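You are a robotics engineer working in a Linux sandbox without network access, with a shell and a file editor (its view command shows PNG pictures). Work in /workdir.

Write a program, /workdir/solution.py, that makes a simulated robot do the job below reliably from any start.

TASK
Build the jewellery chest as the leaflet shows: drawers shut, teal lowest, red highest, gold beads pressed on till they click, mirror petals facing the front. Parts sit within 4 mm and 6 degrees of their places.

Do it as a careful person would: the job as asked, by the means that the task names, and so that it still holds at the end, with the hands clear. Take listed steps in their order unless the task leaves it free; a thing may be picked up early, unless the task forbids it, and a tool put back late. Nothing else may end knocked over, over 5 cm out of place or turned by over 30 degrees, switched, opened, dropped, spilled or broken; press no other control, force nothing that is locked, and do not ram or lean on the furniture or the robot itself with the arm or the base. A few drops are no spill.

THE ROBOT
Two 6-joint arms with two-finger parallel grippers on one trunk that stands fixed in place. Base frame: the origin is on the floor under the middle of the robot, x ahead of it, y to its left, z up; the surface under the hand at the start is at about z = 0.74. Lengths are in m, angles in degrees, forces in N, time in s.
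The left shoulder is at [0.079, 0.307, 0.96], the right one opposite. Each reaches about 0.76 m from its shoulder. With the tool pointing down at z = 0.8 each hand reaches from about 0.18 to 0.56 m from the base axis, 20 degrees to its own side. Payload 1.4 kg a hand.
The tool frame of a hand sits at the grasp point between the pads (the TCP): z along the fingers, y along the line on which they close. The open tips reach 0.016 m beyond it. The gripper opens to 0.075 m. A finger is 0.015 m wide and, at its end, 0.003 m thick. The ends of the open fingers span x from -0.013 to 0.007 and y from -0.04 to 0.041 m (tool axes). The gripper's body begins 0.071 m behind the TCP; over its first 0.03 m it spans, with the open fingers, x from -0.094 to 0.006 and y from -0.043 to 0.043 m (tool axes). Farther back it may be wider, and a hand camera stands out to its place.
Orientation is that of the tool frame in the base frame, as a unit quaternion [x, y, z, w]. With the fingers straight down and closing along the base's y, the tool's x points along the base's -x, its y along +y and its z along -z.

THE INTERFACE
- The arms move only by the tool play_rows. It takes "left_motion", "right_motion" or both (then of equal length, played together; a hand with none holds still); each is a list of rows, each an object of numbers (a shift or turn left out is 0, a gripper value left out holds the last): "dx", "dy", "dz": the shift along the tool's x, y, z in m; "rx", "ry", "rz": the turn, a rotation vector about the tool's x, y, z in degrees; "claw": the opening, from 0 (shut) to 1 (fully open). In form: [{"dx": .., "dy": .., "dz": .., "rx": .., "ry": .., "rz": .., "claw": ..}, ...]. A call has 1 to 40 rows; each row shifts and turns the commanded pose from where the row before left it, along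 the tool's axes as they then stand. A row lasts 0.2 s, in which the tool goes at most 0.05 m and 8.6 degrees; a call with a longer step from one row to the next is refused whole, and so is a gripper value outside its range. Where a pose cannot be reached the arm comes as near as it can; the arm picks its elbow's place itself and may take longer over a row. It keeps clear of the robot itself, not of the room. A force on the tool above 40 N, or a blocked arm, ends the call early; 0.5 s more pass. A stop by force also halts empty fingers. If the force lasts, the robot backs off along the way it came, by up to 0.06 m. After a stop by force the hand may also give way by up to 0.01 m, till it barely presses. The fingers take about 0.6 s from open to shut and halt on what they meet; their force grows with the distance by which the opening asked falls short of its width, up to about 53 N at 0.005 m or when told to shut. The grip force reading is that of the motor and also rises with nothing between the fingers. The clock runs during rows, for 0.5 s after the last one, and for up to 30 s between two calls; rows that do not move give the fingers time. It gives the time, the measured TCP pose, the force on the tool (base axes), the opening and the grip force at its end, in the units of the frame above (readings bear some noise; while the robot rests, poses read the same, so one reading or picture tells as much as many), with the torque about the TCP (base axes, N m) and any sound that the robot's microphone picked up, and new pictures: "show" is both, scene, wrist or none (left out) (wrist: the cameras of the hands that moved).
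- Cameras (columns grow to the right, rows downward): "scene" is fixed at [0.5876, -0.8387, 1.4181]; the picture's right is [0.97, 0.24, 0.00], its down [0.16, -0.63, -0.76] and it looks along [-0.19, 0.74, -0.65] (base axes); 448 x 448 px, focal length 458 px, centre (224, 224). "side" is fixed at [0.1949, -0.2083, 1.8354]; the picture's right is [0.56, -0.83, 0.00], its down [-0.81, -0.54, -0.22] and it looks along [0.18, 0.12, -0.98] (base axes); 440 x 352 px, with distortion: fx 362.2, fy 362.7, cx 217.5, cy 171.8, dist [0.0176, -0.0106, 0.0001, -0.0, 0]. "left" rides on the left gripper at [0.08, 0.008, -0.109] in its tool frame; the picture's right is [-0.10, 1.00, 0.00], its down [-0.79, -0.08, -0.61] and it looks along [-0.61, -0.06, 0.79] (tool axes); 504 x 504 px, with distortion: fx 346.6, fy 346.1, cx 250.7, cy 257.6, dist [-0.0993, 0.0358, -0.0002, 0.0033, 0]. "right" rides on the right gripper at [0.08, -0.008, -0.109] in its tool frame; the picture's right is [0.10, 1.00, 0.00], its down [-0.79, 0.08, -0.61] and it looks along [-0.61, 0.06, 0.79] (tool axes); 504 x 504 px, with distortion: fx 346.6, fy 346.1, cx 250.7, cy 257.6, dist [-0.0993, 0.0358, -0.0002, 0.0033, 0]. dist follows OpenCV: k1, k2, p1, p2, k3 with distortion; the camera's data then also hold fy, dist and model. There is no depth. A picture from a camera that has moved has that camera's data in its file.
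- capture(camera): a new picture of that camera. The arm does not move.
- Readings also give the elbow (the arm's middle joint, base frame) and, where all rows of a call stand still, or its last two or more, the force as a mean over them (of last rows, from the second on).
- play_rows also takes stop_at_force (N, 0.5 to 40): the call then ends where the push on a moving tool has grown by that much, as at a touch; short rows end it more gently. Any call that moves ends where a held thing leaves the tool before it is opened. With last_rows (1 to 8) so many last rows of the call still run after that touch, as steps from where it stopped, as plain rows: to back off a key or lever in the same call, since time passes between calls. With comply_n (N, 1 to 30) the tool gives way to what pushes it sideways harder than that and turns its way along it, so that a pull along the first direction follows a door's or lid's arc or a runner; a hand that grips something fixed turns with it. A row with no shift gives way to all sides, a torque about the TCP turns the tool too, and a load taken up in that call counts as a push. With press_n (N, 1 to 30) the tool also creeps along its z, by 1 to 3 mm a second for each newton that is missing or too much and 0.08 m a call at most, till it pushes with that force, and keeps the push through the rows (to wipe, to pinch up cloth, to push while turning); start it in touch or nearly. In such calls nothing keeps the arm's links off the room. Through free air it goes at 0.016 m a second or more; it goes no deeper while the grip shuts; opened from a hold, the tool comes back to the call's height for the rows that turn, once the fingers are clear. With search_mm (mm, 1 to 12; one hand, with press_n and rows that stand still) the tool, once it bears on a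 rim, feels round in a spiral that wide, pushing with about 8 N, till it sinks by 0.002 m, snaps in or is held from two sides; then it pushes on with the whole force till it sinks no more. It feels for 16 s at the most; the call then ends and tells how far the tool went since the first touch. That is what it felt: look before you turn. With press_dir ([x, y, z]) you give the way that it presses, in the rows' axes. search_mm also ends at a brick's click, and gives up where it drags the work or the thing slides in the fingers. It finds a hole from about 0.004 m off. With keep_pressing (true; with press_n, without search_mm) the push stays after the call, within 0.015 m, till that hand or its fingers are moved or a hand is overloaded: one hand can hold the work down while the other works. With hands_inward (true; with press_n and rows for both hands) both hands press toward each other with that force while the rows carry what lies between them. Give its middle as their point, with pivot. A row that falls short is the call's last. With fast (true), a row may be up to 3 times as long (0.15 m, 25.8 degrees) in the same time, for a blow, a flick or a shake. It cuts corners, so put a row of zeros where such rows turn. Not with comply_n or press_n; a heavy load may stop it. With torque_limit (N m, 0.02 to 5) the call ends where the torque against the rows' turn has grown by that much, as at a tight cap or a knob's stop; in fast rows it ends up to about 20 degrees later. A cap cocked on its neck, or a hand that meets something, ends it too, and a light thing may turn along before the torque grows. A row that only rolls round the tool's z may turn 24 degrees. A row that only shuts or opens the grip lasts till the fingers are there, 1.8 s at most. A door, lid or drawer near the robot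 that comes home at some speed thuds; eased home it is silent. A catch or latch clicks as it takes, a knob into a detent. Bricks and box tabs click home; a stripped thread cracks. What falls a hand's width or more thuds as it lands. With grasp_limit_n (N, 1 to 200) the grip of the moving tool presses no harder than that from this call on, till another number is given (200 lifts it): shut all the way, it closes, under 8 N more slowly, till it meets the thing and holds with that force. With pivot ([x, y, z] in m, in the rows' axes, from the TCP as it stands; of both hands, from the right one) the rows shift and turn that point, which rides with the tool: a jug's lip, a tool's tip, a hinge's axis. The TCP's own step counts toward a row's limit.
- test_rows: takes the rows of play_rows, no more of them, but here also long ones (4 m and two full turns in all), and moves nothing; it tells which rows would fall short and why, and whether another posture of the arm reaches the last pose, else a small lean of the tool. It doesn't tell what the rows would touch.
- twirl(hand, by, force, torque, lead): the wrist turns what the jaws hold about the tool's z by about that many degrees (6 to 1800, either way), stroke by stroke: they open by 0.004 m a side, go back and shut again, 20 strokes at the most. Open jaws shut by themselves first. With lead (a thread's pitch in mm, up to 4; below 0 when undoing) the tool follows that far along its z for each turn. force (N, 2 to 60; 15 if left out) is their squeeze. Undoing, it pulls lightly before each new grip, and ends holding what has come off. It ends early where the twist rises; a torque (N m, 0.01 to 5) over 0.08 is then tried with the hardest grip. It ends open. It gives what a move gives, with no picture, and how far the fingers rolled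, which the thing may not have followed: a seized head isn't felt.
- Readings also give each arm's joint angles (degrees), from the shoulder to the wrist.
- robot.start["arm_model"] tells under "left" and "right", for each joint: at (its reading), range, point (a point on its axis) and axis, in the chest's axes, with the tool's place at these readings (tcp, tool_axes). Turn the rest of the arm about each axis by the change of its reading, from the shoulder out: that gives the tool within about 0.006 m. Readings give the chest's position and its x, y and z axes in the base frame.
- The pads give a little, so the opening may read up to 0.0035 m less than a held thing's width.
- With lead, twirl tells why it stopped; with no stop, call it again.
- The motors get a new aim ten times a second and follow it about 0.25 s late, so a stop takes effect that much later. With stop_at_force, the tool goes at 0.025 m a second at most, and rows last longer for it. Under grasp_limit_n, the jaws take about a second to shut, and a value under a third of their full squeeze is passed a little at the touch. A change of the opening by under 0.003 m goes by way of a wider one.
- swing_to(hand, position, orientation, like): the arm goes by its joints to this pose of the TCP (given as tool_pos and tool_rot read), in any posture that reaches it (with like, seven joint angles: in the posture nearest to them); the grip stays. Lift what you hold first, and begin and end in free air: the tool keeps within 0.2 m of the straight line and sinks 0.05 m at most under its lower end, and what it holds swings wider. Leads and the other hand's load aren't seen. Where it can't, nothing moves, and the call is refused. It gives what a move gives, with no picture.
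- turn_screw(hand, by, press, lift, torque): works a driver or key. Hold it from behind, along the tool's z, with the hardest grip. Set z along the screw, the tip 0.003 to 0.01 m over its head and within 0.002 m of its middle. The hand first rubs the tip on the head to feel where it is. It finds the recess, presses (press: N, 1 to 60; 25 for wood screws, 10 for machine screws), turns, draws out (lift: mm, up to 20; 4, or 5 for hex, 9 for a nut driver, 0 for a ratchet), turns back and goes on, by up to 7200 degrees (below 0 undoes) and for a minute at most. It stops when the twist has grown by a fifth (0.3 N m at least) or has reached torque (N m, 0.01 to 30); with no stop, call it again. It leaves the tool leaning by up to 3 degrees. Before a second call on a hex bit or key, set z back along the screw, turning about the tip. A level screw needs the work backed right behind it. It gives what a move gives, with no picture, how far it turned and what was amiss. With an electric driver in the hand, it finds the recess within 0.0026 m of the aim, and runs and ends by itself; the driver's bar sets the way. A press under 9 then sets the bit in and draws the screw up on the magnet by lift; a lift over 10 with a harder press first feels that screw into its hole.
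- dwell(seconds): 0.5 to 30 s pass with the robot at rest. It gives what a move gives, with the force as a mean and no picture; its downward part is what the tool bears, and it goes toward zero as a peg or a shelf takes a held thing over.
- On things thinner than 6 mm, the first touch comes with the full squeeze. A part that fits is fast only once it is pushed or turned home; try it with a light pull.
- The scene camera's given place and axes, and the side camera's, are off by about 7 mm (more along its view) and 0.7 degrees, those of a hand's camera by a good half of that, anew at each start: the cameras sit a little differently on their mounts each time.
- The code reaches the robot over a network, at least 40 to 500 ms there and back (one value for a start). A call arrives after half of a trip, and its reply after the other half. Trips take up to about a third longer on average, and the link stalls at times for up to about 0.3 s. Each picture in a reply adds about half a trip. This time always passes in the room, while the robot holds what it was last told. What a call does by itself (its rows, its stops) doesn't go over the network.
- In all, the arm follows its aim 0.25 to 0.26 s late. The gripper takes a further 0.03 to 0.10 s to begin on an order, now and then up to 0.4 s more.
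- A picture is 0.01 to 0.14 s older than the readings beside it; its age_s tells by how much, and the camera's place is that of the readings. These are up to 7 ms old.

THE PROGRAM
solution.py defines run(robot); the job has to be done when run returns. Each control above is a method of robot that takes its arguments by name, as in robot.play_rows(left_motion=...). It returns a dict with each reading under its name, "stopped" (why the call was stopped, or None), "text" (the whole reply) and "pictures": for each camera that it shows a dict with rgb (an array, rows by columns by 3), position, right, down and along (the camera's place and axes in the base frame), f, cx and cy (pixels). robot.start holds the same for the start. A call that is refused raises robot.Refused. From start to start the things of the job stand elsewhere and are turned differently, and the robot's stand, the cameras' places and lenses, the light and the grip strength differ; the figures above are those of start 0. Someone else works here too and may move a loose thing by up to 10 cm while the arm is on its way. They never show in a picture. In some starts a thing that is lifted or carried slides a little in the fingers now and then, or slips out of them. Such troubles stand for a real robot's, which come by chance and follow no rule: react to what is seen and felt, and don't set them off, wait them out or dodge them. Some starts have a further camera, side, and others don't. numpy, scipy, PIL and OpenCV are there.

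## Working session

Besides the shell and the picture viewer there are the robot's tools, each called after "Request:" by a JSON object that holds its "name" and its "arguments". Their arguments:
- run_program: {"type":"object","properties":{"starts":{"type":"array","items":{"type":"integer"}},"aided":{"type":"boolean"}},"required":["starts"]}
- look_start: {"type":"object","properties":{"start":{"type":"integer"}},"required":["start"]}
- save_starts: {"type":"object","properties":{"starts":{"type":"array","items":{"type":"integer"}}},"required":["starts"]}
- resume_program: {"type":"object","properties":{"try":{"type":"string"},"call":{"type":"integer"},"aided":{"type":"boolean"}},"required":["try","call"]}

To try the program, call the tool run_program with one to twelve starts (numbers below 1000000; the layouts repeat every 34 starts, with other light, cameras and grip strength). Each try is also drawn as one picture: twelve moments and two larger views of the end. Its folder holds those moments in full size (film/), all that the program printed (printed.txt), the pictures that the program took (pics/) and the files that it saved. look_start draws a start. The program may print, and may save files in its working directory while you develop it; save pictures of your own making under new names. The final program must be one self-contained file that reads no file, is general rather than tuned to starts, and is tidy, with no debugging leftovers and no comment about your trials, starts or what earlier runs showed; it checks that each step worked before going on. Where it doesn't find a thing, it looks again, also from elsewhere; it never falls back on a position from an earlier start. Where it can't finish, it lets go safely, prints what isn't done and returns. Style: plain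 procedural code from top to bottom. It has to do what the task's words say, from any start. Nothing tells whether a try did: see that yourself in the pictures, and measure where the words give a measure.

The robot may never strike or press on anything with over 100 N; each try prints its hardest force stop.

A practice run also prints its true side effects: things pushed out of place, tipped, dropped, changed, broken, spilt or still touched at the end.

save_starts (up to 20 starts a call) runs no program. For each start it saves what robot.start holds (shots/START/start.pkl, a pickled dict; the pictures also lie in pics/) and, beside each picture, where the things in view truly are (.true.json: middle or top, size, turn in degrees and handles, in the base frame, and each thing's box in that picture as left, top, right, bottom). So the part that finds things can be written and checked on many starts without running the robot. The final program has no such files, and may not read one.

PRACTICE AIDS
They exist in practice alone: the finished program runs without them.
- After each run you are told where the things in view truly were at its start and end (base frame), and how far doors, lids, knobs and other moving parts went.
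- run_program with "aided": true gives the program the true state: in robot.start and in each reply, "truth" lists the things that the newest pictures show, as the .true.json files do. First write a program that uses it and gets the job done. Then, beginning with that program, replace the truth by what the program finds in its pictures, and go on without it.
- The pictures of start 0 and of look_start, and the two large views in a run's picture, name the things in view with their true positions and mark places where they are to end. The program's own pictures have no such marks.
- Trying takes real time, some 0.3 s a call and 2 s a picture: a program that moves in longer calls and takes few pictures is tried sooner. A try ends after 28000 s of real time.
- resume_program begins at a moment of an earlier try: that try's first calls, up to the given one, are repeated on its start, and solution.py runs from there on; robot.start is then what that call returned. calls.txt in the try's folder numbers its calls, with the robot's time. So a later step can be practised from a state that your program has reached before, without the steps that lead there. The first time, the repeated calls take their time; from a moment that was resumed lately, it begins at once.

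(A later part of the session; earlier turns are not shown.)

```bash
cd /workdir && cat src/l_act.py
```

```text
# ---------------------------------------------------------------- taking hold

def doubt_at(T, doubt, point):
    """Restates a doubt about nudges of T, in its own axes, for nudges about the point in the outer axes."""
    R = T[:3, :3]
    A = np.hstack([np.vstack([R, 0 * R]), twists(T[None, :3, 3], R.T, point)])
    return A @ doubt @ A.T


def ray_doubt(view, point, across, along):
    """A doubt about a shift of the point, across and along the view's ray to it."""
    ray = unit(point - view["pose"][:3, 3])
    return np.pad(across ** 2 * np.eye(3) + (along ** 2 - across ** 2) * np.outer(ray, ray), (0, 3))


def see_held(world, views, name, slip, astray):
    """Corrects a held part's place in its hand by the views.  Tells whether it showed in them.

    It may have slid and turned on the pads by `slip`, and the hand itself may be `astray` (mm and degrees)."""
    part = world["parts"][name]
    tool, T = tool_at(world["arms"][part["holder"]]), pose_of(world, name)
    sights = [(view, screens_in(world, view, [name])) for view in views]
    if part["kind"] == "bead":
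        # A bead's outline tells little of its distance: the first view places it across its ray, the second along that.
        seen, support = fit_bodies(sights[:1], [(part["shape"], T)], ray_doubt(views[0], T[:3, 3], max(1.5, astray), 0.3))
        for sight in sights[1:]:
            closer, shown = fit_bodies([sight], [(part["shape"], seen)], ray_doubt(views[0], T[:3, 3], 0.5, 2.5))
            seen = closer if shown > 0.5 else seen
    else:
        spread = np.hypot((slip, 0.3, slip, 0.7, slip, 0.7), np.repeat((astray, astray / 3), 3))
        seen, support = fit_bodies(sights, [(part["shape"], T)], doubt_at(tool, np.diag(spread ** 2), T[:3, 3]))
        if support < 0.6 and len(views) > 1:
            # It may have slid and turned much farther.
            starts, spread[[0, 2, 4]] = tool @ pose(R=turn(np.arange(-45, 46, 15)[:, None] * Y)) @ part["pose"], (14, 14, 8)
            fits = [fit_bodies(sights, [(part["shape"], each)], doubt_at(tool, np.diag(spread ** 2), each[:3, 3])) for each in starts]
            seen, support = max([(seen, support)] + [(each, shown - 0.15) for each, shown in fits], key=lambda fit: fit[1])
    if support > 0.5:
        part["pose"] = inverse(tool) @ seen
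    return support > 0.5


def still_held(world, name):
    """Whether the fingers still close on the part.  If not, it has to be looked for below them."""
    part = world["parts"][name]
    if part["holder"] and abs(world["arms"][part["holder"]]["gap"] - part["gap"]) > max(1.5, 0.25 * part["gap"]):
        part.update(pose=pose(pose_of(world, name)[:3, 3] * (1, 1, 0)), holder=None, known=False, sure=False, fallen=True)
    return part["holder"] is not None


def relax(world, hand):
    """Takes the load off the arm."""
    arm = world["arms"][hand]
    play(world, hand, paced(arm, np.array([arm["aim"], arm["q"] + arm["bias"]]), 20))


def let_go(world, hand, opening, sidestep=0):
    """Opens the fingers and draws them back, and by the sidestep away from the camera's side."""
    relax(world, hand)
    for name in held_by(world, hand):
        world["parts"][name].update(pose=pose_of(world, name), holder=None)
    set_claw(world, hand, opening)
    glide(world, hand, tool_at(world["arms"][hand]) @ BACK_OFF @ pose(-sidestep * X))


def grip(world, name, step, opening):
    """Closes in on the part and shuts the fingers, which centre it.  Tells whether it is between them."""
    hand, part, arm = step["hand"], world["parts"][name], world["arms"][step["hand"]]
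    T, broad = pose_of(world, name) @ step["grasp"], part["kind"] in ("side", "back", "top")
    # On a drawer's wall the fingers keep away from its front till the last moment, lest they drag it.
    sidestep = 5 * (step["width"] < 4)
    if arrive(world, hand, T @ pose(-sidestep * X), T[:3, 2], 14, 2 if broad and step["width"] < 25 else 1.2):
        if sidestep:
            glide(world, hand, T)
        # Where there is little to pinch, the fingers are first laid on what the part lies on, or on the shoulders beside a tab.
        elif step["width"] > 20 and not part["holder"] and apply(T, 16 * Z)[2] < floor_under(part, part["pose"]) + 3.6:
            glide(world, hand, shifted(T, -5 * Z))
        elif broad and step["width"] > 25 and step["grasp"][2, 3] > 50:
            glide(world, hand, shifted(T, -4 * pose_of(world, name)[:3, 2]))
        miss = difference(inverse(tool_at(arm)) @ T, np.eye(4)) * (1, 0, 1, 0, 1, 0)
        set_claw(world, hand, 0)
        if max(step["width"] - 4, 1) < arm["gap"] < step["width"] + 3:
            part.update(pose=nudged(np.eye(4), miss) @ inverse(step["grasp"]), holder=hand, gap=arm["gap"])
            return True
    let_go(world, hand, opening, sidestep)
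    return False


def close_up(world, hand, T, opening):
    """Brings the open hand to a pose from which it can close in on T, and takes a picture there."""
    arm, ready = world["arms"][hand], T @ BACK_OFF
    if travel(world, hand, joints_to(arm, ready), opening) and arrive(world, hand, ready @ pose(6 * Z), T[:3, 2], 6, 3):
        return look(world, hand)
    return None


def pick(world, name, step):
    hand, part, arm = step["hand"], world["parts"][name], world["arms"][step["hand"]]
    part["pose"], T = step["pick"], step["pick"] @ step["grasp"]
    q = joints_to(arm, np.stack([T @ BACK_OFF, T]))
    opening = opening_at(arm, q, step["width"], obstacles(world, [name]))[0]
    view = make_way(world, hand, q) and close_up(world, hand, T, opening)
    doubt = spread_doubt(part, 1.5, 0.7, 2 if part["kind"] == "top" else 0.7, 1.5) * (1 + 2 * part["fallen"])
    seen, support, share = refit(world, [view], name, doubt) if view else (None, 0, 1)
    # A part that others hide from here is taken where it was seen last.
    if support > (0.57 if part["kind"] == "top" else 0.5) or (share < 0.05 and view["placed"]):
        part["pose"] = seen
        if grip(world, name, step, opening):
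            clear = shifted(tool_at(arm), step["out"])
            lifted = glide(world, hand, clear)
            if not still_held(world, name) or length((clear - tool_at(arm))[:3, 3]) < 20:
                return lifted and part["holder"] is not None
            # A part that sticks in its rack would drag the board along.
            let_go(world, hand, opening)
    elif view:
        follow_board(world, hand)
    part["sure"] = False
    return False


def plannable(world, name, job, T):
    """Whether the part could be taken to its goal if it lay at T."""
    part = {**world["parts"][name], "pose": T, "holder": None, "fallen": True, "tried": []}
    steps = plan({**world, "parts": {**world["parts"], name: part}}, name, job)
    return steps is not None and "put" in steps[-1]


def set_down(world, name, job=None):
    """Lays a held part on a free patch of the board, as upright as the hand allows and so that the job can go on from there."""
    part, chance, count = world["parts"][name], world["chance"], 40000
    hand, arm, shape = part["holder"], world["arms"][part["holder"]], part["shape"]
    R = hand_turns(chance, (-100, 100), (-40, 90), (-115, 115), count)
    laid = pose(chance.uniform((-160, -370, 0), (60, 370, 0), (count, 3)), R @ part["pose"][:3, :3])
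    laid[:, 2, 3] = 1.5 - apply(laid, shape["corners"])[..., 2].min(1)
    ups = (np.array(resting_poses(shape))[:, None] @ spins_of(part["kind"]))[..., 2, :3].reshape(-1, 3)
    up, T = ups[(laid[:, 2, :3] @ ups.T).argmax(1)], laid @ inverse(part["pose"])
    leaning = (laid[:, :3, :3] @ up[..., None])[..., 0]
    tilt = np.degrees(np.arccos(np.minimum(leaning[:, 2:], 1))) * unit(cross(leaning, Z) + 1e-9)
    q = joints_to(arm, np.stack([shifted(T, 35 * Z), T, T @ BACK_OFF]))
    cost = posture_cost(arm, q) + length(tilt) / 3 - 8 * up[:, 2] + np.abs(laid[:, 0, 3] + 80) / 100
    cost[skin_of(hand_bodies(T, arm["gap"] + 14), 12)[..., 2].min(1) < 1.5] = np.inf
    others, choices = part_bodies(world, [name]), []
    for i in [i for i in np.argsort(cost)[:600] if cost[i] < np.inf]:
        if (len(choices) < 6 and room(arm, q[:2, i], arm["gap"], others, [(shape, part["pose"])]).min() > 25
                and room(arm, q[:, i], arm["gap"] + 14, obstacles(world, [name])).min() > 1.2):
            landed = nudged(laid[i], np.r_[0, 0, 0, tilt[i]])
            choices.append(i)
            if job is None or plannable(world, name, job, shifted(landed, -apply(landed, shape["corners"])[:, 2].min() * Z)):
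                choices = [i] + choices
                break
    for i in choices[:3]:
        if make_way(world, hand, q[:, i]) and travel(world, hand, q[0, i]):
            arrive(world, hand, shifted(T[i], 8 * Z), -Z, 8, 2)
            glide(world, hand, T[i])
            break
    let_go(world, hand, arm["gap"] + 14)
    part.update(sure=False, fallen=True, tried=[])


def sweeping_pose(world, name, shift, gap):
    """A hand, and its pose behind a part, from which its fingertips can push the part along by the shift."""
    part, way = world["parts"][name], unit(shift)
    centre, corners = apply(part["pose"], centre_of(part["shape"])), apply(part["pose"], part["shape"]["corners"])
    tips, bodies = np.vstack([finger_pieces(side, gap)[0][1] for side in (-1, 1)]), obstacles(world, [name])
    T = pose(centre, hand_turns(world["chance"], (-130, 130), (-20, 50), (-5, 5), 400)) @ pose(-16 * Z)
    T = shifted(T, np.outer((corners @ way).min() - 5 - (apply(T, tips) @ way).max(1), way))
    T = shifted(T, np.outer(floor_under(part, part["pose"]) - apply(T, tips)[..., 2].min(1), Z))
    path = shifted(T, np.array([30 * Z, 4 * Z, 4 * Z + shift / 3, 4 * Z + shift / 1.5, 4 * Z + shift, 30 * Z + shift])[:, None])
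    # The fingers push best side by side with their straight side first; pointing ahead, they would dig in.
    guessed = 4 * np.abs(T[:, :3, 1] @ way) + 2 * np.abs(T[:, :3, 2] @ way + 0.15) - T[:, :3, 0] @ way
    guessed[(clearance(apply(path, tips), bodies, 8).min((0, 2)) < 3) | (T[:, :3, 2] @ way > 0.05)] = np.inf
    for hand, arm in world["arms"].items():
        q = joints_to(arm, path)
        cost = guessed + posture_cost(arm, q)
        for i in [i for i in np.argsort(cost)[:15] if cost[i] < 8]:
            if min(room(arm, q[:2, i], gap, obstacles(world)).min(), room(arm, q[2:, i], gap, bodies).min()) > 3:
                return hand, T[i]
    return None


def sweep(world, name, job):
    """Pushes a part that cannot be pinched where it lies into the open.  Tells whether there was a way to."""
    part, choices = world["parts"][name], []
    shape, shifts = part["shape"], world["chance"].uniform(-130, 130, (500, 3)) * (1, 1, 0)
    moved = apply(part["pose"], shape["skin"][::5]) + np.linspace(0, 1, 8)[:, None, None, None] * shifts[:, None]
    spare, gap = clearance(moved, part_bodies(world, [name]), 70).min(-1), length(shape["high"] - shape["low"]) / 5
    beyond = np.maximum(np.abs(moved[..., :2].mean(2) - BOARD_MIDDLE) + 30 - BOARD_HALF, 0).max(-1)
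    free = (spare > np.minimum(spare[0], 3) - 2).all(0) & (beyond[-1] <= beyond[0]) & (length(shifts) > 20)
    for shift in shifts[free][np.argsort(-spare[-1, free])]:
        found = len(choices) < 6 and sweeping_pose(world, name, shift, gap)
        if found:
            choices.append((*found, shift))
            if plannable(world, name, job, shifted(part["pose"], shift)):
                choices.reverse()
                break
    for hand, T, shift in choices:
        arm = world["arms"][hand]
        q = joints_to(arm, np.stack([shifted(T, 30 * Z), T, shifted(T, shift)]))
        if make_way(world, hand, q) and travel(world, hand, q[0], gap):
            arrive(world, hand, shifted(T, 12 * Z), -Z, 8, 2)
            bias, arm["bias"] = arm["bias"], arm["bias"] + joints_to(arm, shifted(T, -5 * Z)) - q[1]
            done = glide(world, hand, T) and glide(world, hand, shifted(T, shift), 6)
            arm["bias"] = bias
            glide(world, hand, shifted(tool_at(arm), 35 * Z - 10 * unit(shift)))
            part.update(pose=shifted(part["pose"], shift * done), sure=False, fallen=True)
            return True
    return False


def look_aslant(world, hand, T):
    """A picture of what the fingers would pinch at T, from one side."""
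    arm, swings = world["arms"][hand], world["chance"].uniform((-55, -25, -25), (55, 25, 25), (300, 3))
    q = joints_to(arm, T @ pose(R=turn(swings)) @ pose(-Z * world["chance"].uniform(55, 100, (300, 1))))
    cost = posture_cost(arm, q[None]) + np.abs(np.abs(swings[:, 0]) - 40) / 4 + length(swings[:, 1:]) / 20
    for i in np.argsort(cost)[:40]:
        if cost[i] < 9 and free_room(world, hand, q[[i]], 75)[0] > 22:
            return look(world, hand) if travel(world, hand, q[i], 75) else None
    return None


def hand_over(world, name, step):
    """The taker looks at the part from the side, then from where it closes in."""
    taker, giver = step["hand"], world["arms"][OTHER[step["hand"]]]
    if not (make_way(world, giver["name"], step["meeting"][None]) and travel(world, giver["name"], step["meeting"]) and still_held(world, name)):
        return False
    view = look_aslant(world, taker, pose_of(world, name) @ step["grasp"])
    seen = view and still_held(world, name) and see_held(world, [view], name, 5, 1.5)
    view = still_held(world, name) and close_up(world, taker, pose_of(world, name) @ step["grasp"], step["width"] + 26)
    if not (view and still_held(world, name) and (see_held(world, [view], name, 1 if seen else 4, 1.8) or seen)):
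        return False
    width = giver["gap"]
    if not grip(world, name, step, step["width"] + 26):
        return False
    let_go(world, giver["name"], width + 22)
    return still_held(world, name)


# ---------------------------------------------------------------- fitting parts together

def anchor(world, view, names, play):
    """Moves the view so that these parts show where they are taken to stand.  Tells how well they showed, 0 if not at all."""
    bodies = [(world["parts"][name]["shape"], world["parts"][name]["pose"]) for name in names]
    T = bodies[0][1]
    doubt = np.diag(play) ** 2 + doubt_at(pose(view["pose"][:3, 3]), view["doubt"], T[:3, 3])
    seen, support = fit_bodies([(view, screens_in(world, view, names))], bodies, doubt)
    if support < 0.45:
        return 0
    place_view(world, view, T @ inverse(seen) @ view["pose"])
    return support


def sight_peg(world, view, job):
    """Moves the view across its ray so that the peg for a bead shows just where it is taken to be."""
    T = pose_of(world, job["on"][0])
    seen, support = fit_bodies([(view, screens_in(world, view, job["on"]))], [(PEG, T)], ray_doubt(view, job["mouth"], 1.3, 0))
    if support > 0.5:
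        place_view(world, view, T @ inverse(seen) @ view["pose"])


def take_aim(world, name, job, goal):
    """Measures the held part against its place, with its own hand's camera and with the other one.

    The other hand looks from two sides if the first does not see the place, and stays to watch if it is out of the way."""
    part = world["parts"][name]
    hand, arm, other = part["holder"], world["arms"][part["holder"]], world["arms"][OTHER[part["holder"]]]
    targets = [outline_near(world, names, job["mouth"]) for names in ([name], job["on"])]
    # A bead shows only between the fingers; other parts are seen best face on.
    own, wishes = look(world, hand), {"athwart": job["way"] / 2, "along": tool_at(arm)[:3, 0 if job["snaps"] else 1]}
    anchored = anchor(world, own, job["on"], job["play"])
    if anchored and job["snaps"]:
        sight_peg(world, own, job)
    views, watch = [own] if anchored else [], None
    for count in range(4):
        if len(views) < 2:
            watch = look_at(world, OTHER[hand], targets, steep=35, distance=180, wanted=28, **wishes)
            support = watch and anchor(world, watch, job["on"], job["play"])
            if watch and support < 0.58 and count == 0:
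                if follow_board(world, OTHER[hand]):
                    return False
            elif support:
                views.append(watch)
                wishes = {"athwart": 1.3 * unit(job["mouth"] - watch["pose"][:3, 3])}
    seen = views and still_held(world, name) and see_held(world, views, name, 2.5 * len(views), 0.7 if anchored else 2.5)
    T = goal @ inverse(part["pose"]) if seen else tool_at(arm)
    q = joints_to(arm, np.stack([T, T @ BACK_OFF, shifted(T, -job["entry"] * job["way"])]))
    stays = watch and min(room(arm, q, arm["gap"] + 22, arm_bodies(other)).min() - 5, leeway(arm, q, other, other["q"]).min()) > 12
    world["watcher"] = OTHER[hand] if stays else None
    return (stays or park(world, OTHER[hand])) and seen


def rub(world, hand, way, ease):
    """Moves the command once round a small circle about the way, rocking the tool, and eases the push by so many mm."""
    arm = world["arms"][hand]
    radii = turn(np.arange(0, 361, 45)[:, None] * way) @ np.roll(way, 1)
    steps = np.vstack([np.c_[4 * radii, 0.8 * cross(way, radii)], np.zeros(6)]) - np.r_[ease * way, 0, 0, 0]
    play(world, hand, arm["aim"] + joints_to(arm, nudged(tool_at(arm), steps)) - joints_to(arm, tool_at(arm)))


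def peck(world, name, job, goal, count):
    """Sets the part lightly against its place and rubs it about there, each time a little elsewhere, till it enters.

    Tells whether it did."""
    part, way, lift = world["parts"][name], job["way"], job["lift"] * Z
    hand, touching = part["holder"], shifted(goal, lift - job["entry"] * way)
    tip, path = apply(inverse(touching), job["mouth"]), np.array([3 * lift - 6 * way, 0 * way, min(job["throat"] + 3.5, job["entry"]) * way])
    for spread in 0.6 * np.arange(count):
        corners = shifted(touching, path + spread * cross(way, world["chance"].normal(size=3))) @ inverse(part["pose"])
        if not (arrive(world, hand, corners[0], -unit(path[0]), 8, 1) and creep(world, hand, corners) and still_held(world, name)):
            break
        # Rubbing would slide a bead off the tip of its peg.
        if (apply(pose_of(world, name), tip) - job["mouth"]) @ way < job["throat"] and not job["snaps"]:
            rub(world, hand, way, -3)
        reached = apply(pose_of(world, name), tip) - job["mouth"]
        if world["snapped"] or reached @ way > job["throat"]:
            return world["snapped"] or length(cross(reached, way)) < (3 if job["snaps"] else 4.5)
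    return world["snapped"]


def thrust(world, hand, way):
    return -(world["reply"][hand + "_contact_force"] @ way)


def shove(world, hand, way, distance, most=10):
    """Pushes the tool so far along the way, leading it by up to `most` mm and steering it back onto its line.

    It stops at a snap, and well short of the force that would slide the board."""
    arm = world["arms"][hand]
    start, steer, lead, gone, snapped = tool_at(arm), np.zeros(6), 5.0, 0.0, world["snapped"]
    for _ in range(60):
        on_line = shifted(start, gone * way)
        steer = np.clip(steer + 0.4 * (joints_to(arm, on_line) - arm["q"]), -4, 4)
        along = joints_to(arm, shifted(on_line, way)) - joints_to(arm, on_line)
        aim = joints_to(arm, on_line) + lead * along + FRICTION * np.sign(along) + arm["bias"] + steer
        played = play(world, hand, paced(arm, np.array([arm["aim"], aim]), 12))
        before, gone = gone, (tool_at(arm) - start)[:3, 3] @ way
        hard = lead >= most or (lead > 5 and thrust(world, hand, way) > 10)
        if not played or world["snapped"] > snapped or gone > distance or (hard and gone < before + 0.7):
            break
        lead = min(lead + 3.5 * (not hard), most) if gone < before + 2 else max(lead - 1, 5)
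    return gone


def steady(world, hand, pushing):
    """Leans this hand's shut fingers on the top, so that the other hand does not tip the chest as it pushes on to a pose.

    Tells whether it does."""
    arm, other = world["arms"][hand], world["arms"][OTHER[hand]]
    pushed = joints_to(other, pushing)
    bodies = arm_bodies(other) + arm_bodies(other, pushed)
    spots = apply(pose_of(world, "top"), world["chance"].uniform((-30, -45, 13), (-10, 45, 13), (30000, 3)))
    T = pose(spots, hand_turns(world["chance"], (-100, 100), (0, 80), (-115, 115), len(spots))) @ pose(-16 * Z)
    q = joints_to(arm, np.stack([shifted(T, 30 * Z), T]))
    cost = posture_cost(arm, q) + 3 * np.arccos(-T[:, 2, 2]) + length(q[0] - arm["q"]) / 100
    usable = np.nonzero(cost < np.inf)[0][:800]
    crowded = 45 - room(arm, q[1, usable], 0, bodies, enough=45, stride=5) if len(usable) else 0
    for i in usable[np.argsort(cost[usable] + crowded / 3)][:60]:
        if min(free_room(world, hand, q[:1, i], 0)[0] - 20, room(arm, q[1:, i], 0, obstacles(world, ["top"]))[0] - 5,
               room(arm, q[1:, i], 0, bodies)[0] - 18, leeway(arm, q[1:, i], other, pushed)[0] - 15) > 0:
            world["watcher"] = None
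            set_claw(world, hand, 0)
            if not (travel(world, hand, q[0, i]) and arrive(world, hand, shifted(T[i], 14 * Z), -Z, 8, 3)):
                return False
            shove(world, hand, -Z, 25, 20)
            return True
    return False


def ease_off(world, hand, steadied):
    """Ends a push, and then lifts the other hand if it steadied the chest."""
    relax(world, hand)
    if steadied:
        glide(world, OTHER[hand], shifted(tool_at(world["arms"][OTHER[hand]]), 35 * Z))


def stop_short(world, name, job, goal):
    """How far short of home a part is let go: a drawer where the hand still clears the chest.

    None if it cannot be brought in far enough as it is held."""
    part, shorts = world["parts"][name], np.arange(15, 39) if job["short"] else np.array([0, job["entry"]])
    arm = world["arms"][part["holder"]]
    q = joints_to(arm, shifted(goal, -shorts[:, None] * job["way"]) @ inverse(part["pose"]))
    if not job["short"]:
        return 0 if joint_margin(arm, q).min() > -12 else None
    spare = np.minimum(room(arm, q, arm["gap"] + 8, obstacles(world, [name])), joint_margin(arm, q) + 2)
    clear = spare > np.interp(shorts, (25, 35), (5, 2))
    return shorts[clear.argmax()] if clear.any() else None


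def drive(world, name, job, goal, short):
    """Pushes a part that has entered on till it is so far short of home, and rubs it free where it sticks.

    Tells whether it got far enough in to stay there by itself."""
    hand, way = world["parts"][name]["holder"], job["way"]
    for _ in range(3):
        left = (goal - pose_of(world, name))[:3, 3] @ way - short
        if not still_held(world, name) or shove(world, hand, way, left + 2 * (not short)) > left - 2.5:
            break
        rub(world, hand, way, 0)
    return still_held(world, name) and (goal - pose_of(world, name))[:3, 3] @ way < (40 if short else job["entry"] / 2)


def snap_on(world, name, job):
    """Pushes a bead on its peg, and on for as long as that only shuts the drawer.  Tells whether it clicked."""
    hand, way = world["parts"][name]["holder"], job["way"]
    for _ in range(4):
        if world["snapped"] or not still_held(world, name) or shove(world, hand, way, 5, 8.5) < 5 or thrust(world, hand, way) > 5:
            break
    # A bead that bears such a push is well on its peg, and only jams there.
    if thrust(world, hand, way) > 6 and not (world["snapped"] or job["tips"]):
        rub(world, hand, way, -1.5)
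    return world["snapped"]


def put(world, name, job, goal):
    """Takes the held part to its place and lets it go there.  Tells whether it went in."""
    part, way = world["parts"][name], job["way"]
    hand, arm = part["holder"], world["arms"][part["holder"]]
    hover = shifted(goal, job["aside"] + 4 * job["lift"] * Z - (job["entry"] + HOVER) * way)
    q, barred, board = joints_to(arm, np.stack([hover, goal]) @ inverse(part["pose"])), len(arm["barred"]), arm["board"]
    if not (make_way(world, hand, q) and travel(world, hand, q[0])):
        return False
    for pecks in (2, 3, 4):
        if len(arm["barred"]) > barred or arm["board"] is not board or not still_held(world, name):
            return False
        arrive(world, hand, hover @ inverse(part["pose"]), way, 6, 3)
        if not (still_held(world, name) and take_aim(world, name, job, goal)):
            continue
        short = stop_short(world, name, job, goal)
        if short is None:
            return False
        steadied = job["tips"] and steady(world, OTHER[hand], goal @ inverse(part["pose"]))
        if steadied:
            camera, view = tool_at(arm) @ camera_seat(arm), look(world, hand)
            place_view(world, view, camera)
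            sight_peg(world, view, job)
        entered = peck(world, name, job, goal, pecks) and (snap_on(world, name, job) if job["snaps"] else drive(world, name, job, goal, short))
        ease_off(world, hand, steadied)
        if entered:
            q = joints_to(arm, np.stack([tool_at(arm), tool_at(arm) @ BACK_OFF]))
            let_go(world, hand, opening_at(arm, q, arm["gap"], obstacles(world, [name]))[0], 8 * (short > 0))
            return True
        if part["holder"]:
            glide(world, hand, shifted(tool_at(arm), ((hover - pose_of(world, name))[:3, 3] @ way) * way))
        if job["snaps"]:
            # A bead that is drawn off its peg may draw the drawer out.
            job["play"] = (6,) + job["play"][1:]
    if job["snaps"] and still_held(world, name):
        # A bead that was pressed in vain may have turned in the fingers, which does not show there.
        set_down(world, name, job)
    return False


def pressing_pose(world, name, job, short):
    """The hand that best presses a part home from so far short, and the pose at which that ends."""
    way, bodies, (spot, gap) = job["way"], obstacles(world, [name]), job["push"]
    yaw, pitch = (each.ravel() for each in np.meshgrid(np.arange(-45, 46, 15), np.arange(0, 91, 5)))
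    R = hand_turn(yaw, pitch)
    tips = apply(pose(R=R), box((-5, 6.3), (-gap / 2 - 1, gap / 2 + 1), (16,)))
    foremost = R @ (0.5, 0, 16)
    foremost += ((tips @ way).max(1) - foremost @ way)[:, None] * way
    T, best = pose(apply(job["goal"], spot) - foremost, R), (np.inf, None, None)
    for hand, arm in world["arms"].items():
        q = joints_to(arm, np.stack([T, shifted(T, -short * way), shifted(T, -(short + 28) * way)]))
        cost = posture_cost(arm, q) + np.where(R[:, :, 2] @ way > 0.6, 6 * (1 - R[:, :, 2] @ way), np.inf) + np.abs(yaw) / 15
        for i in [i for i in np.argsort(cost)[:40] if cost[i] < np.inf]:
            total = cost[i] + crowding(room(arm, q[:, i], gap, bodies).min())
            if total < best[0]:
                best = total, hand, T[i]
    return best[1:]


def press(world, name, job):
    """Pushes a part that has entered its place the rest of the way, with the fingertips on a spot of it."""
    part, way, (spot, gap) = world["parts"][name], job["way"], job["push"]
    rest = apply(job["goal"], spot) - apply(part["pose"], spot)
    short, droop = (job["goal"] - part["pose"])[:3, 3] @ way, rest[2] * (rest[2] > 2.5)
    hand, T = pressing_pose(world, name, job, short)
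    if hand is None:
        return False
    arm, ready, world["watcher"] = world["arms"][hand], shifted(T, -(short + 17) * way), None
    q = joints_to(arm, np.stack([ready, T]))
    if not (make_way(world, hand, q) and travel(world, hand, q[0], gap)):
        return False
    arrive(world, hand, ready, way, 6, 2)
    look(world, hand)
    if arrive(world, hand, shifted(ready, 12 * way - droop * Z), way, 8, 1.5):
        steadied = job["tips"] and steady(world, OTHER[hand], T)
        if droop:
            # A drawer that droops jams unless its front is lifted on the way.
            shove(world, hand, unit(way + 0.4 * Z), 2.7 * droop)
        for _ in range(3):
            shove(world, hand, way, (T - tool_at(arm))[:3, 3] @ way + 3 + 3 * job["snaps"])
            left = (T - tool_at(arm))[:3, 3] @ way
            if left < 4:
                break
            rub(world, hand, way, 0)
        part["pose"] = shifted(job["goal"], -np.clip(left, 1, max(short, 1)) * way)
        ease_off(world, hand, steadied)
    glide(world, hand, shifted(tool_at(arm), -min(35, short + 20) * way))
    return True


def inspect(world, name, job, goal):
    """How far short of its goal a part that was let go sits, or None if it does not show on the way there."""
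    part, way = world["parts"][name], job["way"]
    part["pose"] = shifted(goal, -max((goal - part["pose"])[:3, 3] @ way, 0) * way)
    # A drawer that stands out may droop.
    droop, out = unit(np.array([0, 0, -0.72, 0, -1, 0])), (job["short"] > 0) * (goal - part["pose"])[0, 3]
    doubt = spread_doubt(part, 0.7, 0.7, 1.2, 1.2) + (out / 9) ** 2 * np.outer(droop, droop)
    doubt[:3, :3] += 3.5 ** 2 * np.outer(way, way)
    hands = sorted(HANDS, key=lambda hand: length(tool_at(world["arms"][hand])[:3, 3] - job["mouth"]))
    for hand in [None] * bool(world["watcher"]) + hands:
        if hand is None:
            view = look(world, world["watcher"])
        else:
            targets = [outline_near(world, names, job["mouth"]) for names in ([name], job["against"])]
            view = look_at(world, hand, targets, steep=35, athwart=way, along=goal[:3, 1])
        if view and (anchor(world, view, job["against"], job["play"]) or view["placed"]):
            seen, support, _ = refit(world, [view], name, doubt)
            miss = difference(seen, goal)
            miss -= np.clip(miss @ droop, 0, out / 3.5) * droop
            if support > 0.45 and length(cross(miss[:3], way)) < 3.5 and length(miss[3:]) < 5.5:
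                part["pose"] = seen
                return -miss[:3] @ way
    return None
```

```bash
cd /workdir && ./smx 048 | head -60; grep -n -i "top\|steady\|bead" runs/048_start358/log.txt | head -120 | cut -c1-200
```

```text
343:top:162(hand2 take2 pk3 rub2 !peck) purple_dr:125(!grip !pick find pres) first_bea:62(take2) second_be:145(take2 stea2 pk3 !peck)
344:back_pane:1687(hand2 take45 pk17 rub17 !peck6 !follow_board43 !put15 set_)
345:tall_peta:113(!pick find take2 !take_aim !put)
346:first_sid:76(take2 pk3 rub2 !peck) first_bea:103(pk2 snap2 STOP pres)
348:third_bea:105(!follow_board !pick find stea pk2)
349:second_si:113(hand take2 pk2 rub2) first_bea:84(snap2 STOP pres)
352:top:112(!follow_board !pick find hand pk2 rub) first_bea:99(snap2 STOP pres) second_be:194(take2 !follow_board stea2 pk4 !peck)
358:first_sho:139(hand2 !follow_board) second_sh:1185(take45 !follow_board45 rub !peck !put15 set_) tall_peta:1309(take45 !follow_board45 !put15 hand4 pk2 rub2 !peck set_)
363:top:104(hand take2 pk3 rub2 !peck) purple_dr:144(THUD !travel !put find pres) red_drawe:109(!follow_board !pick find pres) first_sho:222(hand2 take3 pk6 rub5 !peck2)
364:first_bea:77(take2 pk4 !peck) second_be:127(take2 stea2 pk3 !peck) third_bea:275(take4 stea4 pk4 !snap_on3 set_ !put find) first_sho:129(hand2 !follow_board)
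367:first_sid:93(take2 pk3 rub2 !peck)
369:
9:28 > find top
11: 32 fit 6 top [-14.2 -5.9 -0.9 -4.3 -1.7 0.3] 0.83
12: 32 fit 6 top [1 -4.2 0.2 -0.4 -1.5 -11.9] 0.53
13: 32 fit 6 top [3 1.8 0.2 -0.8 1.5 5] 0.22
14: 32 fit 6 top [-1.7 -2.2 -0.3 0 0.4 0] 0.37
15:32 > find first bead
17: 40 fit 7 bead [0.6 -0.6 -0.2 0 0 0] 0.80
18: 40 fit 7 bead [0.8 -0.2 -0.1 0 0 0] 0.77
19: 40 fit 7 bead [1.3 -0.1 -0.6 0 0 0] 0.84
20: 40 fit 7 bead [4.6 -0.7 0.3 0 0 0] 0.78
24: 40 fit 7 bead [0.6 -0.7 -0.2 0 0 0] 0.80
25: 40 fit 7 bead [0.8 -0.3 -0.1 0 0 0] 0.79
26: 40 fit 7 bead [0.9 0 0 0 0 0] 0.77
27: 40 fit 7 bead [0.3 -0.5 -0.2 0 0 0] 0.80
28: 40 fit 7 bead [0.9 -0.2 0 0 0 0] 0.77
29: 40 fit 7 bead [5.3 -1.7 0.3 0 0 0] 0.78
169:247 ===== top
170:247 plan top 1.3s [('left', 18, -3, 30, 0.0, 0.3, -1.0, 18), ('right', -19, 44, 6, -0.9, -0.5, 0.0, 11), ('left', -37, -1, 6, 1.0, 0.3, 0.0, 11)] 
171:247 > pick top
175: 259 fit 24 top [0.4 -6.3 -0.3 -3.1 0 -0.4] 0.62
176: 259 > grip top 40.00
179:265 > hand_over top
181: 280 fit 25 top [0.6 6.1 -1.2 1.4 -1 0.9] 0.88
185: 288 fit 26 top [3.4 -3.1 -0.7 -1.2 -0.7 1.3] 0.97
186: 288 > grip top 37.00
192:296 > hand_over top
194: 310 fit 27 top [-1.3 -1.9 -1.8 0.1 0 -0.3] 0.92
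198: 318 fit 28 top [0 0.2 -0.2 0.8 0.2 0] 1.00
199: 318 > grip top 37.00
204:326 > put top T[2.5 0 130.5 0 0 0]
207: 347 > take_aim top T[2.5 0 130.5 0 0 0]
212:  352 fit 29 30 top [-0.1 -1.4 -0.5 0.4 0.3 1] 0.81
213: 352 > peck top T[2.5 0 130.5 0 0 0] 2
218: 358 > drive top T[2.5 0 130.5 0 0 0] 0
225:365 > seat top T[2.5 0 130.5 0 0 0]
228: 365 fit 31 top [-0.2 0.4 -1.1 0.1 -0.4 0.1] 0.83
405:630 ===== first bead
406:630 plan first bead 1.5s [('right', -4, 0, 12, 0.5, 0.0, -0.9, 17)] 
407:630 > pick first bead
411: 641 fit 50 bead [-1 0 0.2 0 0 0] 1.00
412: 641 > grip first bead 39.50
416:649 > put first bead T[-49 0 38.5 -127.3 0 127.3]
419: 662 > take_aim first bead T[-49 0 38.5 -127.3 0 127.3]
425:  668 fit 51 bead [-0.1 0.2 0.7 0 0 0] 0.79
426:  668 fit 52 bead [-1.8 -0.1 0 0 0 0] 1.00
427: 668 > peck first bead T[-49 0 38.5 -127.3 0 127.3] 2
433: 676 > snap_on first bead
439:682 > seat first bead T[-49 0 38.5 -127.3 0 127.3]
442: 682 fit 53 bead [2.2 -0.5 0.5 0 0 0] 0.96
444:682 ===== second bead
445:682 plan second bead 1.4s [('right', 1, 0, 12, -0.3, 0.0, -1.0, 17)] 
446:682 > pick second bead
449: 693 fit 54 bead [-0.7 0.8 0.1 0 0 0] 0.94
450: 693 > grip second bead 39.50
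453:698 > put second bead T[-49 0 74.5 -35.2 -84.9 35.2]
456: 712 > take_aim second bead T[-49 0 74.5 -35.2 -84.9 35.2]
462:  717 fit 55 bead [-0.2 0.5 0.4 0 0 0] 0.64
463:  717 fit 56 bead [-4.1 -1.5 -0.6 0 0 0] 0.75
464: 717 > steady left T[-56.6 1.8 75.6 -31.4 98.9 -41]
480: 739 > peck second bead T[-49 0 74.5 -35.2 -84.9 35.2] 2
484: 743 > snap_on second bead
490:751 > seat second bead T[-49 0 74.5 -35.2 -84.9 35.2]
493: 769 fit 58 bead [1 0.3 1.2 0 0 0] 0.96
495:769 ===== third bead
496:769 plan third bead 1.6s [('right', -1, 0, 12, 0.0, 0.0, -1.0, 17)] 
497:769 > pick third bead
501: 779 fit 59 bead [-0.2 0.2 0 0 0 0] 0.70
502: 779 > grip third bead 39.50
505:784 > put third bead T[-49 0 110.5 119.3 -15.7 -119.3]
507: 798 > take_aim third bead T[-49 0 110.5 119.3 -15.7 -119.3]
513:  804 fit 60 bead [0.3 0.1 -0.5 0 0 0] 0.91
514:  804 fit 61 bead [-1.8 -1 -0.7 0 0 0] 0.90
515: 809 > steady left T[-59.9 1 112.3 -11.8 89.3 -11.8]
529: 824 > peck third bead T[-49 0 110.5 119.3 -15.7 -119.3] 2
535: 832 > snap_on third bead
541:840 > seat third bead T[-49 0 110.5 119.3 -15.7 -119.3]
544: 850 fit 63 bead [0.3 0.4 0.5 0 0 0] 0.89
586:  942 fit 69 top [-0.1 -3.6 1.8 -0.3 -0.1 -0.3] 0.57
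588:  946 fit 70 top [0.6 -0.9 -0.1 0 0.1 -0.2] 0.31
593:  955 fit 71 top [1.5 -0.4 0.2 0 0 -0.3] 0.34
595:  959 fit 72 top [1.3 -0.7 0.2 0 0.1 -0.2] 0.38
597:  961 fit 73 top [1 -0.4 0.1 0 0.1 -0.3] 0.34
615: 980 fit 74 top [0.9 0.1 0.5 -0.1 0 0.1] 0.29
619: 984 fit 75 top [-0.1 0.2 0 0 0 0.2] 0.34
623: 989 fit 76 top [-0.1 0.2 -0.2 -0.1 0 0.1] 0.44
642:  1016 fit 78 top [-0.3 0.3 0 0 0 0.9] 0.37
644:  1018 fit 79 top [0 0.1 0.4 -0.1 -0.1 0.3] 0.33
649:  1029 fit 80 top [1.7 -0.6 0.3 0 0 0.3] 0.40
651:  1032 fit 81 top [1.7 -0.4 0.2 0 0.1 -0.6] 0.31
653:  1035 fit 82 top [1.5 -0.6 0.2 0 0 0] 0.41
657:  1037 fit 83 top [-0.3 0.4 0 0 0 0.8] 0.37
659:  1041 fit 84 top [0.5 -1.7 0.1 0 0 0.5] 0.44
664:  1049 fit 85 top [1.5 -0.6 0.2 0 0.1 -0.1] 0.45
666:  1054 fit 86 top [-1.7 -0.6 0.1 0 0 0.1] 0.41
668:  1055 fit 87 top [-1.5 -0.1 0.4 0 0 -0.4] 0.43
687:  1082 fit 88 top [0.6 0.9 -0.2 0 0 0] 0.31
689:  1085 fit 89 top [-0.1 -1.2 -0.1 0 0 0.3] 0.34
694:  1095 fit 90 top [0.1 -0.5 0 0 0 0.3] 0.32
696:  1098 fit 91 top [-1.5 -0.9 -0.4 0 0 0.4] 0.34
698:  1103 fit 92 top [-0.4 0.8 0.2 -0.1 -0.1 0.4] 0.36
705:  1112 fit 93 top [0.6 -1.2 0.1 0.1 0 0.6] 0.23
707:  1116 fit 94 top [2.3 -0.2 0.6 -0.1 0.2 0.6] 0.33
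712:  1128 fit 95 top [-0.9 0.7 0 0 0 0.1] 0.32
714:  1131 fit 96 top [1.4 0.1 0.8 0 0.1 0.1] 0.29
716:  1134 fit 97 top [-1.1 -0.4 -0.3 0 -0.1 0.2] 0.32
720:  1136 fit 98 top [0.4 -1.1 0.2 0.1 0 0.4] 0.22
722:  1140 fit 99 top [0.5 -0.4 0 0 0 0.4] 0.27
727:  1150 fit 100 top [-0.5 0.3 0 0 0 0.1] 0.29
729:  1154 fit 101 top [-0.6 -0.3 0 0 0 0.1] 0.28
731:  1159 fit 102 top [-0.1 -0.9 -0.1 0 0 -0.3] 0.22
735:  1161 fit 103 top [0.4 1 -0.2 -0.1 0 -0.1] 0.26
737:  1165 fit 104 top [-0.5 0 -0.1 0 0 -0.4] 0.28
742:  1176 fit 105 top [0.5 -0.2 0.1 0 0 0.4] 0.26
744:  1179 fit 106 top [0.5 -0.1 0 0 0 0.5] 0.28
746:  1183 fit 107 top [-0.2 0 -0.1 0 0 -0.1] 0.16
753:  1191 fit 108 top [0.3 0.7 -0.1 -0.1 0 0] 0.29
755:  1197 fit 109 top [-0.2 -0.6 -0.1 0 -0.1 0.3] 0.36
760:  1206 fit 110 top [0.8 -0.3 0.2 0 0 0] 0.26
762:  1208 fit 111 top [0.7 -0.5 0.1 0 0 0.4] 0.36
764:  1210 fit 112 top [-0.4 0.6 0 0 0 0.2] 0.28
```

```bash
cd /workdir && sed -n 452,600p runs/048_start358/log.txt | cut -c1-190; ls runs/048_start358/film
```

```text
  696 claw right 0.00 -> 16.60
698 > put second bead T[-49 0 74.5 -35.2 -84.9 35.2]
 710 stroke r [2 2.5 2.3 0.5 -0.3 -0.2] 
 712 stroke r [-0.6 -0.1 -0.3 0.1 0.1 0] 
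 712 > take_aim second bead T[-49 0 74.5 -35.2 -84.9 35.2]
  712 look#55 r  [-0.1 1.1 -0.6 0.1 -0.1 0]
  712 fit 55 purple [-1.2 -0.7 0.4 -0.1 0 -0.7] 0.90
  712 fit 55 peg [-0.1 0.4 0 0 0 0] 0.81
  717 look#56 l  [1.3 0.5 -0.3 -0.1 0 -0.1]
  717 fit 56 purple [1.2 0.3 0.2 -0.2 0 -0.2] 0.88
  717 fit 55 bead [-0.2 0.5 0.4 0 0 0] 0.64
  717 fit 56 bead [-4.1 -1.5 -0.6 0 0 0] 0.75
 717 > steady left T[-56.6 1.8 75.6 -31.4 98.9 -41]
  720 claw left 0.00 -> 0.10
  730 stroke l [-3 2.1 -2.7 1 0.3 0] 
  732 stroke l [1.1 -0.1 2.2 0 -0.2 0.3] 
  732 shove 25.00
  732   push [-1 -1.4 -4.7 -0.2 0.2 0.4] lead [1.1 0.4 1.4 0 -0.8 -0.1] F [0.9, -1.8, 0.8]
  733   push [-0.6 -0.5 -10.4 -0.2 0.2 0.4] lead [1.1 0.2 2.4 0.1 -0.9 -0.3] F [2.6, -2.0, 0.3]
  734   push [-1.3 -1.3 -15.4 -0.1 -0.4 -0.1] lead [2 1.1 1.6 0 -0.4 0] F [-2.1, 1.9, -1.5]
  735   push [1.1 -0.2 -16.3 -0.4 -0.6 0.1] lead [0.1 0.5 -2.5 0.3 0 -0.1] F [-5.7, 3.4, -0.7]
  736   push [1 -1.4 -16.5 -0.7 -0.8 0.1] lead [-0.3 1.8 -6.8 0.8 0.4 -0.2] F [0.7, -0.9, 1.5]
  736   push [1.3 -2.6 -17.1 -1 -0.8 -0.1] lead [-1 3.7 -10 1.4 0.8 0] F [-0.5, -1.1, 3.0]
  737   push [1.5 -4.1 -18.6 -1.1 -0.6 -0.2] lead [-2.6 7 -21.6 2.5 1.7 0.1] F [-5.9, 3.6, 3.5]
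  738   push [1.4 -5.3 -19.6 -1.3 -0.7 -0.1] lead [-3.3 10 -25.6 3.2 1.9 0.1] F [-2.2, 0.6, 4.4]
  739   push [1.5 -5.7 -20 -1.5 -0.9 -0.2] lead [-4.1 12.5 -27 3.9 2.4 0.2] F [-5.2, 3.3, 5.0]
 739 look#57 r  [-0.2 0.9 -0.4 0 0 0]
 739 fit 57 peg [0.3 -1.4 0.2 0 0 0] 0.79
 739 > peck second bead T[-49 0 74.5 -35.2 -84.9 35.2] 2
  741 stroke r [0.1 -0.6 0.1 0 -0.2 0.3] 
  743 stroke r from [-5.9 -0.5 0.1] tip [8.3 -0.1 -0.7] F [-1.8, -0.6, 1.2]
  743 pecked [-1.2 -0.2 -0.7 -0.1 0 0.4]
 743 > snap_on second bead
  743 shove 5.00
  744 !! None ['heard: snap']
  744   push [1.4 0.6 0.5 -0.5 0 -0.1] lead [6.4 1.2 -1.3 0.8 -0.1 0.3] F [-4.7, -2.0, 1.0]
 747 > let_go right 38.60 0
  750 claw right 38.60 -> 38.80
751 > seat second bead T[-49 0 74.5 -35.2 -84.9 35.2]
 769 look#58 r  [-0.1 -1 -0.5 0.3 -0.1 -0.1]
 769 fit 58 plinth [0.9 -0.8 -0.2 0.3 0.2 0] 0.69
 769 fit 58 bead [1 0.3 1.2 0 0 0] 0.96
 769 inspect -0.12 [0.1 0.3 1.2 0 0 0]
769 ===== third bead
769 plan third bead 1.6s [('right', -1, 0, 12, 0.0, 0.0, -1.0, 17)] 
769 > pick third bead
 777 stroke r [-4.9 0.2 -3.1 -0.1 0.6 -0.4] 
 779 stroke r [-0.2 0.1 0 -0.1 0.3 0] 
 779 look#59 r  [-0.7 -0.5 0.2 0.1 0 -0.1]
 779 fit 59 bead [-0.2 0.2 0 0 0 0] 0.70
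 779 > grip third bead 39.50
  781 stroke r [0 0.1 0.1 0.1 -0.2 0] 
  782 claw right 0.00 -> 17.00
784 > put third bead T[-49 0 110.5 119.3 -15.7 -119.3]
 798 stroke r [2.1 1.6 1.2 -0.6 0 -0.1] 
 798 > take_aim third bead T[-49 0 110.5 119.3 -15.7 -119.3]
  798 look#60 r UNPLACED None
  798 fit 60 red [-0.8 -4.3 0.2 0 -0.1 -0.4] 0.72
  798 fit 60 peg [0.3 -0.7 -0.5 0 0 0] 0.88
  804 look#61 l  [0.8 0.1 -0.3 -0.1 -0.1 0.1]
  804 fit 61 red [0.6 -2.8 0.6 0 -0.2 0] 0.79
  804 fit 60 bead [0.3 0.1 -0.5 0 0 0] 0.91
  804 fit 61 bead [-1.8 -1 -0.7 0 0 0] 0.90
 809 > steady left T[-59.9 1 112.3 -11.8 89.3 -11.8]
  811 claw left 0.00 -> 0.00
  817 stroke l [-0.3 0.2 0.1 0 0 0] 
  817 shove 25.00
  818   push [-0.4 -0.7 -4.7 -0.2 0 -0.1] lead [1 1.4 1.2 -0.3 -0.4 -0.1] F [6.2, -3.3, 1.0]
  819   push [-0.2 -1.7 -8.7 -0.6 0.1 -0.1] lead [0.9 2.6 0.5 0.2 -0.5 -0.1] F [2.4, -1.2, 1.6]
  820   push [-0.3 -1 -10 -0.8 0 -0.1] lead [0.3 2.9 -10.4 1.1 0.4 -0.1] F [-0.5, 0.8, 1.7]
  820   push [-0.7 -2.5 -10.9 -1.1 0.1 -0.2] lead [0.7 4.9 -14.2 1.6 0.3 0.1] F [-1.5, -0.1, 3.1]
  821   push [-0.8 -3.5 -11.1 -1.4 0 -0.3] lead [0.9 7 -18.5 2.4 0.4 0.2] F [-2.6, 1.4, 4.3]
  822   push [0.2 -2.6 -10.8 -1.5 -0.2 -0.1] lead [0 7.6 -22.4 3.1 0.6 0.2] F [3.4, -1.1, 6.4]
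  823   push [0.2 -2.8 -11.2 -1.6 -0.4 -0.1] lead [-0.3 8.9 -25.4 3.8 0.9 0.2] F [2.7, -1.0, 8.3]
  824   push [-0.4 -3.5 -11.9 -1.5 -0.2 0] lead [0.3 10.8 -26 4.3 0.9 0.1] F [0.8, 0.4, 7.3]
 824 look#62 r UNPLACED None
 824 fit 62 peg [0.2 -2 0.2 0 0 0] 0.88
 824 > peck third bead T[-49 0 110.5 119.3 -15.7 -119.3] 2
  826 stroke r [1.7 0 -1 -0.5 0.2 0] 
  827 stroke r [0.2 -1.1 1.6 0.3 0 0.1] 
  829 stroke r [-0.7 0.5 0.5 0.1 -0.3 -0.2] 
  832 stroke r from [-6.7 0.5 0.6] tip [8.6 0 -0.2] F [-0.7, -1.1, 0.2]
  832 pecked [-0.9 0 -0.2 -0.3 -0.1 0.1]
 832 > snap_on third bead
  832 shove 5.00
  832 !! None ['heard: snap']
  832   push [1.9 0.1 -0.3 -0.4 -0.2 -0.2] lead [5.1 0.4 -2.7 -0.4 0.5 0.4] F [-2.2, -2.1, 2.2]
 836 > let_go right 39.00 0
  838 claw right 39.00 -> 38.90
840 > seat third bead T[-49 0 110.5 119.3 -15.7 -119.3]
 850 look#63 r  [1.2 -0.9 0.9 0 0 0]
 850 fit 63 plinth [1 -1.5 -0.3 0.8 0.3 -0.3] 0.57
 850 fit 63 bead [0.3 0.4 0.5 0 0 0] 0.89
 850 inspect 0.39 [-0.4 0.4 0.5 0 0 0]
850 ===== first short petal
850 plan first short petal 2.5s [('left', -1, 0, 44, 0.3, 0.0, -1.0, 5), ('right', 7, 0, -2, -1.0, 0.0, 0.3, 5), ('left', -6, 0, 36, 0.9, 0.0, -0.5, 5)] 
850 > pick first short petal
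 859 stroke l [-1.8 0.1 -2.4 0 0.2 -0.1] 
 859 look#64 l  [-1 -0.7 -0.1 -0.1 0 -0.3]
 859 fit 64 short [0.8 0 0.1 0.3 0 0.2] 0.85
 859 > grip first short petal 27.50
  861 stroke l [-2.1 -0.2 -1.6 -0.2 0.4 0] 
  864 stroke l [0.4 -0.6 -0.5 0 -0.2 0] 
  865 claw left 0.00 -> 6.10
867 > hand_over first short petal
 882 look#65 r  [-2 0.6 -0.1 0 -0.4 -0.1]
 882 fit 65 short [-0.1 0.9 1.8 1.5 0.3 0] 0.93
 887 stroke r [-2 2.2 -1.9 -0.4 -0.1 -0.1] 
 889 stroke r [-0.1 -0.5 -0.2 0.2 0 0.1] 
 889 look#66 r  [0.8 -1 0.7 0.1 -0.2 -0.1]
 889 fit 66 short [2.2 0.1 -0.1 -0.1 0.3 0.2] 0.79
 889 > grip first short petal 31.50
  891 stroke r [0.7 -0.1 -0.5 -0.1 -0.1 0] 
  893 claw right 0.00 -> 6.30
 893 > let_go left 28.10
  895 claw left 28.10 -> 28.10
897 > hand_over first short petal
 910 look#67 l  [2.9 0.4 1.6 -0.1 0.2 0.1]
 910 fit 67 short [1.9 -0.3 0.7 -0.1 0.4 1.1] 0.93
 916 stroke l [2.6 -0.5 2.8 0.1 -0.7 0.2] 
 917 stroke l [-0.5 -0.7 -0.9 0.4 0.3 0.1] 
 917 look#68 l  [0 5.8 -1.9 -0.5 0 0.2]
 917 fit 68 short [0.4 0.1 -0.2 -0.1 0.9 0] 0.84
 917 > grip first short petal 31.50
  920 stroke l [0.2 0.2 -0.8 -0.1 0.2 0] 
  921 claw left 0.00 -> 6.60
 921 > let_go right 28.20
  923 claw right 28.20 -> 28.20
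926 > put first short petal T[20.5 -36.5 152.5 0 0 -90]
 937 stroke l [1.4 0.4 -8.6 0.3 0.3 0.3] 
 940 stroke l [0.2 -0.1 3.6 -0.2 -0.4 -0.1] 
 942 stroke l [-0.7 -0.7 -0.6 0.1 0.3 -0.1] 
 942 > take_aim first short petal T[20.5 -36.5 152.5 0 0 -90]
  942 look#69 l UNPLACED None
  942 fit 69 top [-0.1 -3.6 1.8 -0.3 -0.1 -0.3] 0.57
  946 look#70 r  [-1.3 0.3 -0.3 0 -0.2 0.1]
  946 fit 70 top [0.6 -0.9 -0.1 0 0.1 -0.2] 0.31
  946 > follow_board right
   951 board T[-1.4 1.2 0.2 0 -0.1 0.2]
  951 < follow_board False 
  955 look#71 r  [-1 0.9 -1.6 0 -0.3 0.1]
  955 fit 71 top [1.5 -0.4 0.2 0 0 -0.3] 0.34
  959 look#72 r  [0.3 -1.5 0 0 -0.1 -0.1]
  959 fit 72 top [1.3 -0.7 0.2 0 0.1 -0.2] 0.38
  961 look#73 r  [-0.3 -0.3 -0.2 0.1 0 0.2]
  961 fit 73 top [1 -0.4 0.1 0 0.1 -0.3] 0.34
  961 fit 69 short [0.1 0 2 0.3 0.5 -0.3] 1.00
 961 > peck first short petal T[20.5 -36.5 152.5 0 0 -90] 2
  964 stroke l [1.1 0.5 4.8 -0.4 -0.4 0.1] 
00_0s.png
01_81s.png
02_146s.png
03_301s.png
04_584s.png
05_905s.png
06_1116s.png
07_1529s.png
08_2090s.png
09_2715s.png
10_3013s.png
11_3493s.png
```

```bash
cd /workdir && ls runs/048_start358/pics | sed -n 1,6p; ls runs/048_start358/pics | wc -l; ls runs/048_start358 | head -20; python - <<'E'
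import glob,cv2,numpy as np
fs=sorted(f for f in glob.glob('runs/048_start358/pics/*.png'))
fs=sorted(fs,key=lambda f:int(f.split('/')[-1].split('_')[0]))
print(len(fs)); print([f.split('/')[-1] for f in fs[50:80]])
ims=[]
for f in fs[56:76]:
    im=cv2.resize(cv2.imread(f),(400,400)); cv2.putText(im,f.split('/')[-1],(5,20),0,0.6,(0,255,255),2); ims.append(im)
cv2.imwrite('tmp/m358.png',np.vstack([np.hstack(ims[i*5:i*5+5]) for i in range(4)]))
E
```

```text
000_left.json
000_left.png
000_right.json
000_right.png
000_scene.json
000_scene.png
1264
calls.txt
check.pkl
film
film.png
log.txt
pics
printed.txt
solution.py
views.pkl
632
['328_left.png', '347_left.png', '351_right.png', '363_right.png', '367_right.png', '376_right.png', '378_left.png', '388_left.png', '392_right.png', '400_right.png', '402_left.png', '417_right.png', '429_right.png', '433_right.png', '440_right.png', '442_left.png', '456_right.png', '468_right.png', '472_left.png', '480_right.png', '484_right.png', '494_left.png', '498_left.png', '509_left.png', '511_right.png', '513_right.png', '516_right.png', '518_right.png', '520_right.png', '533_right.png']
```

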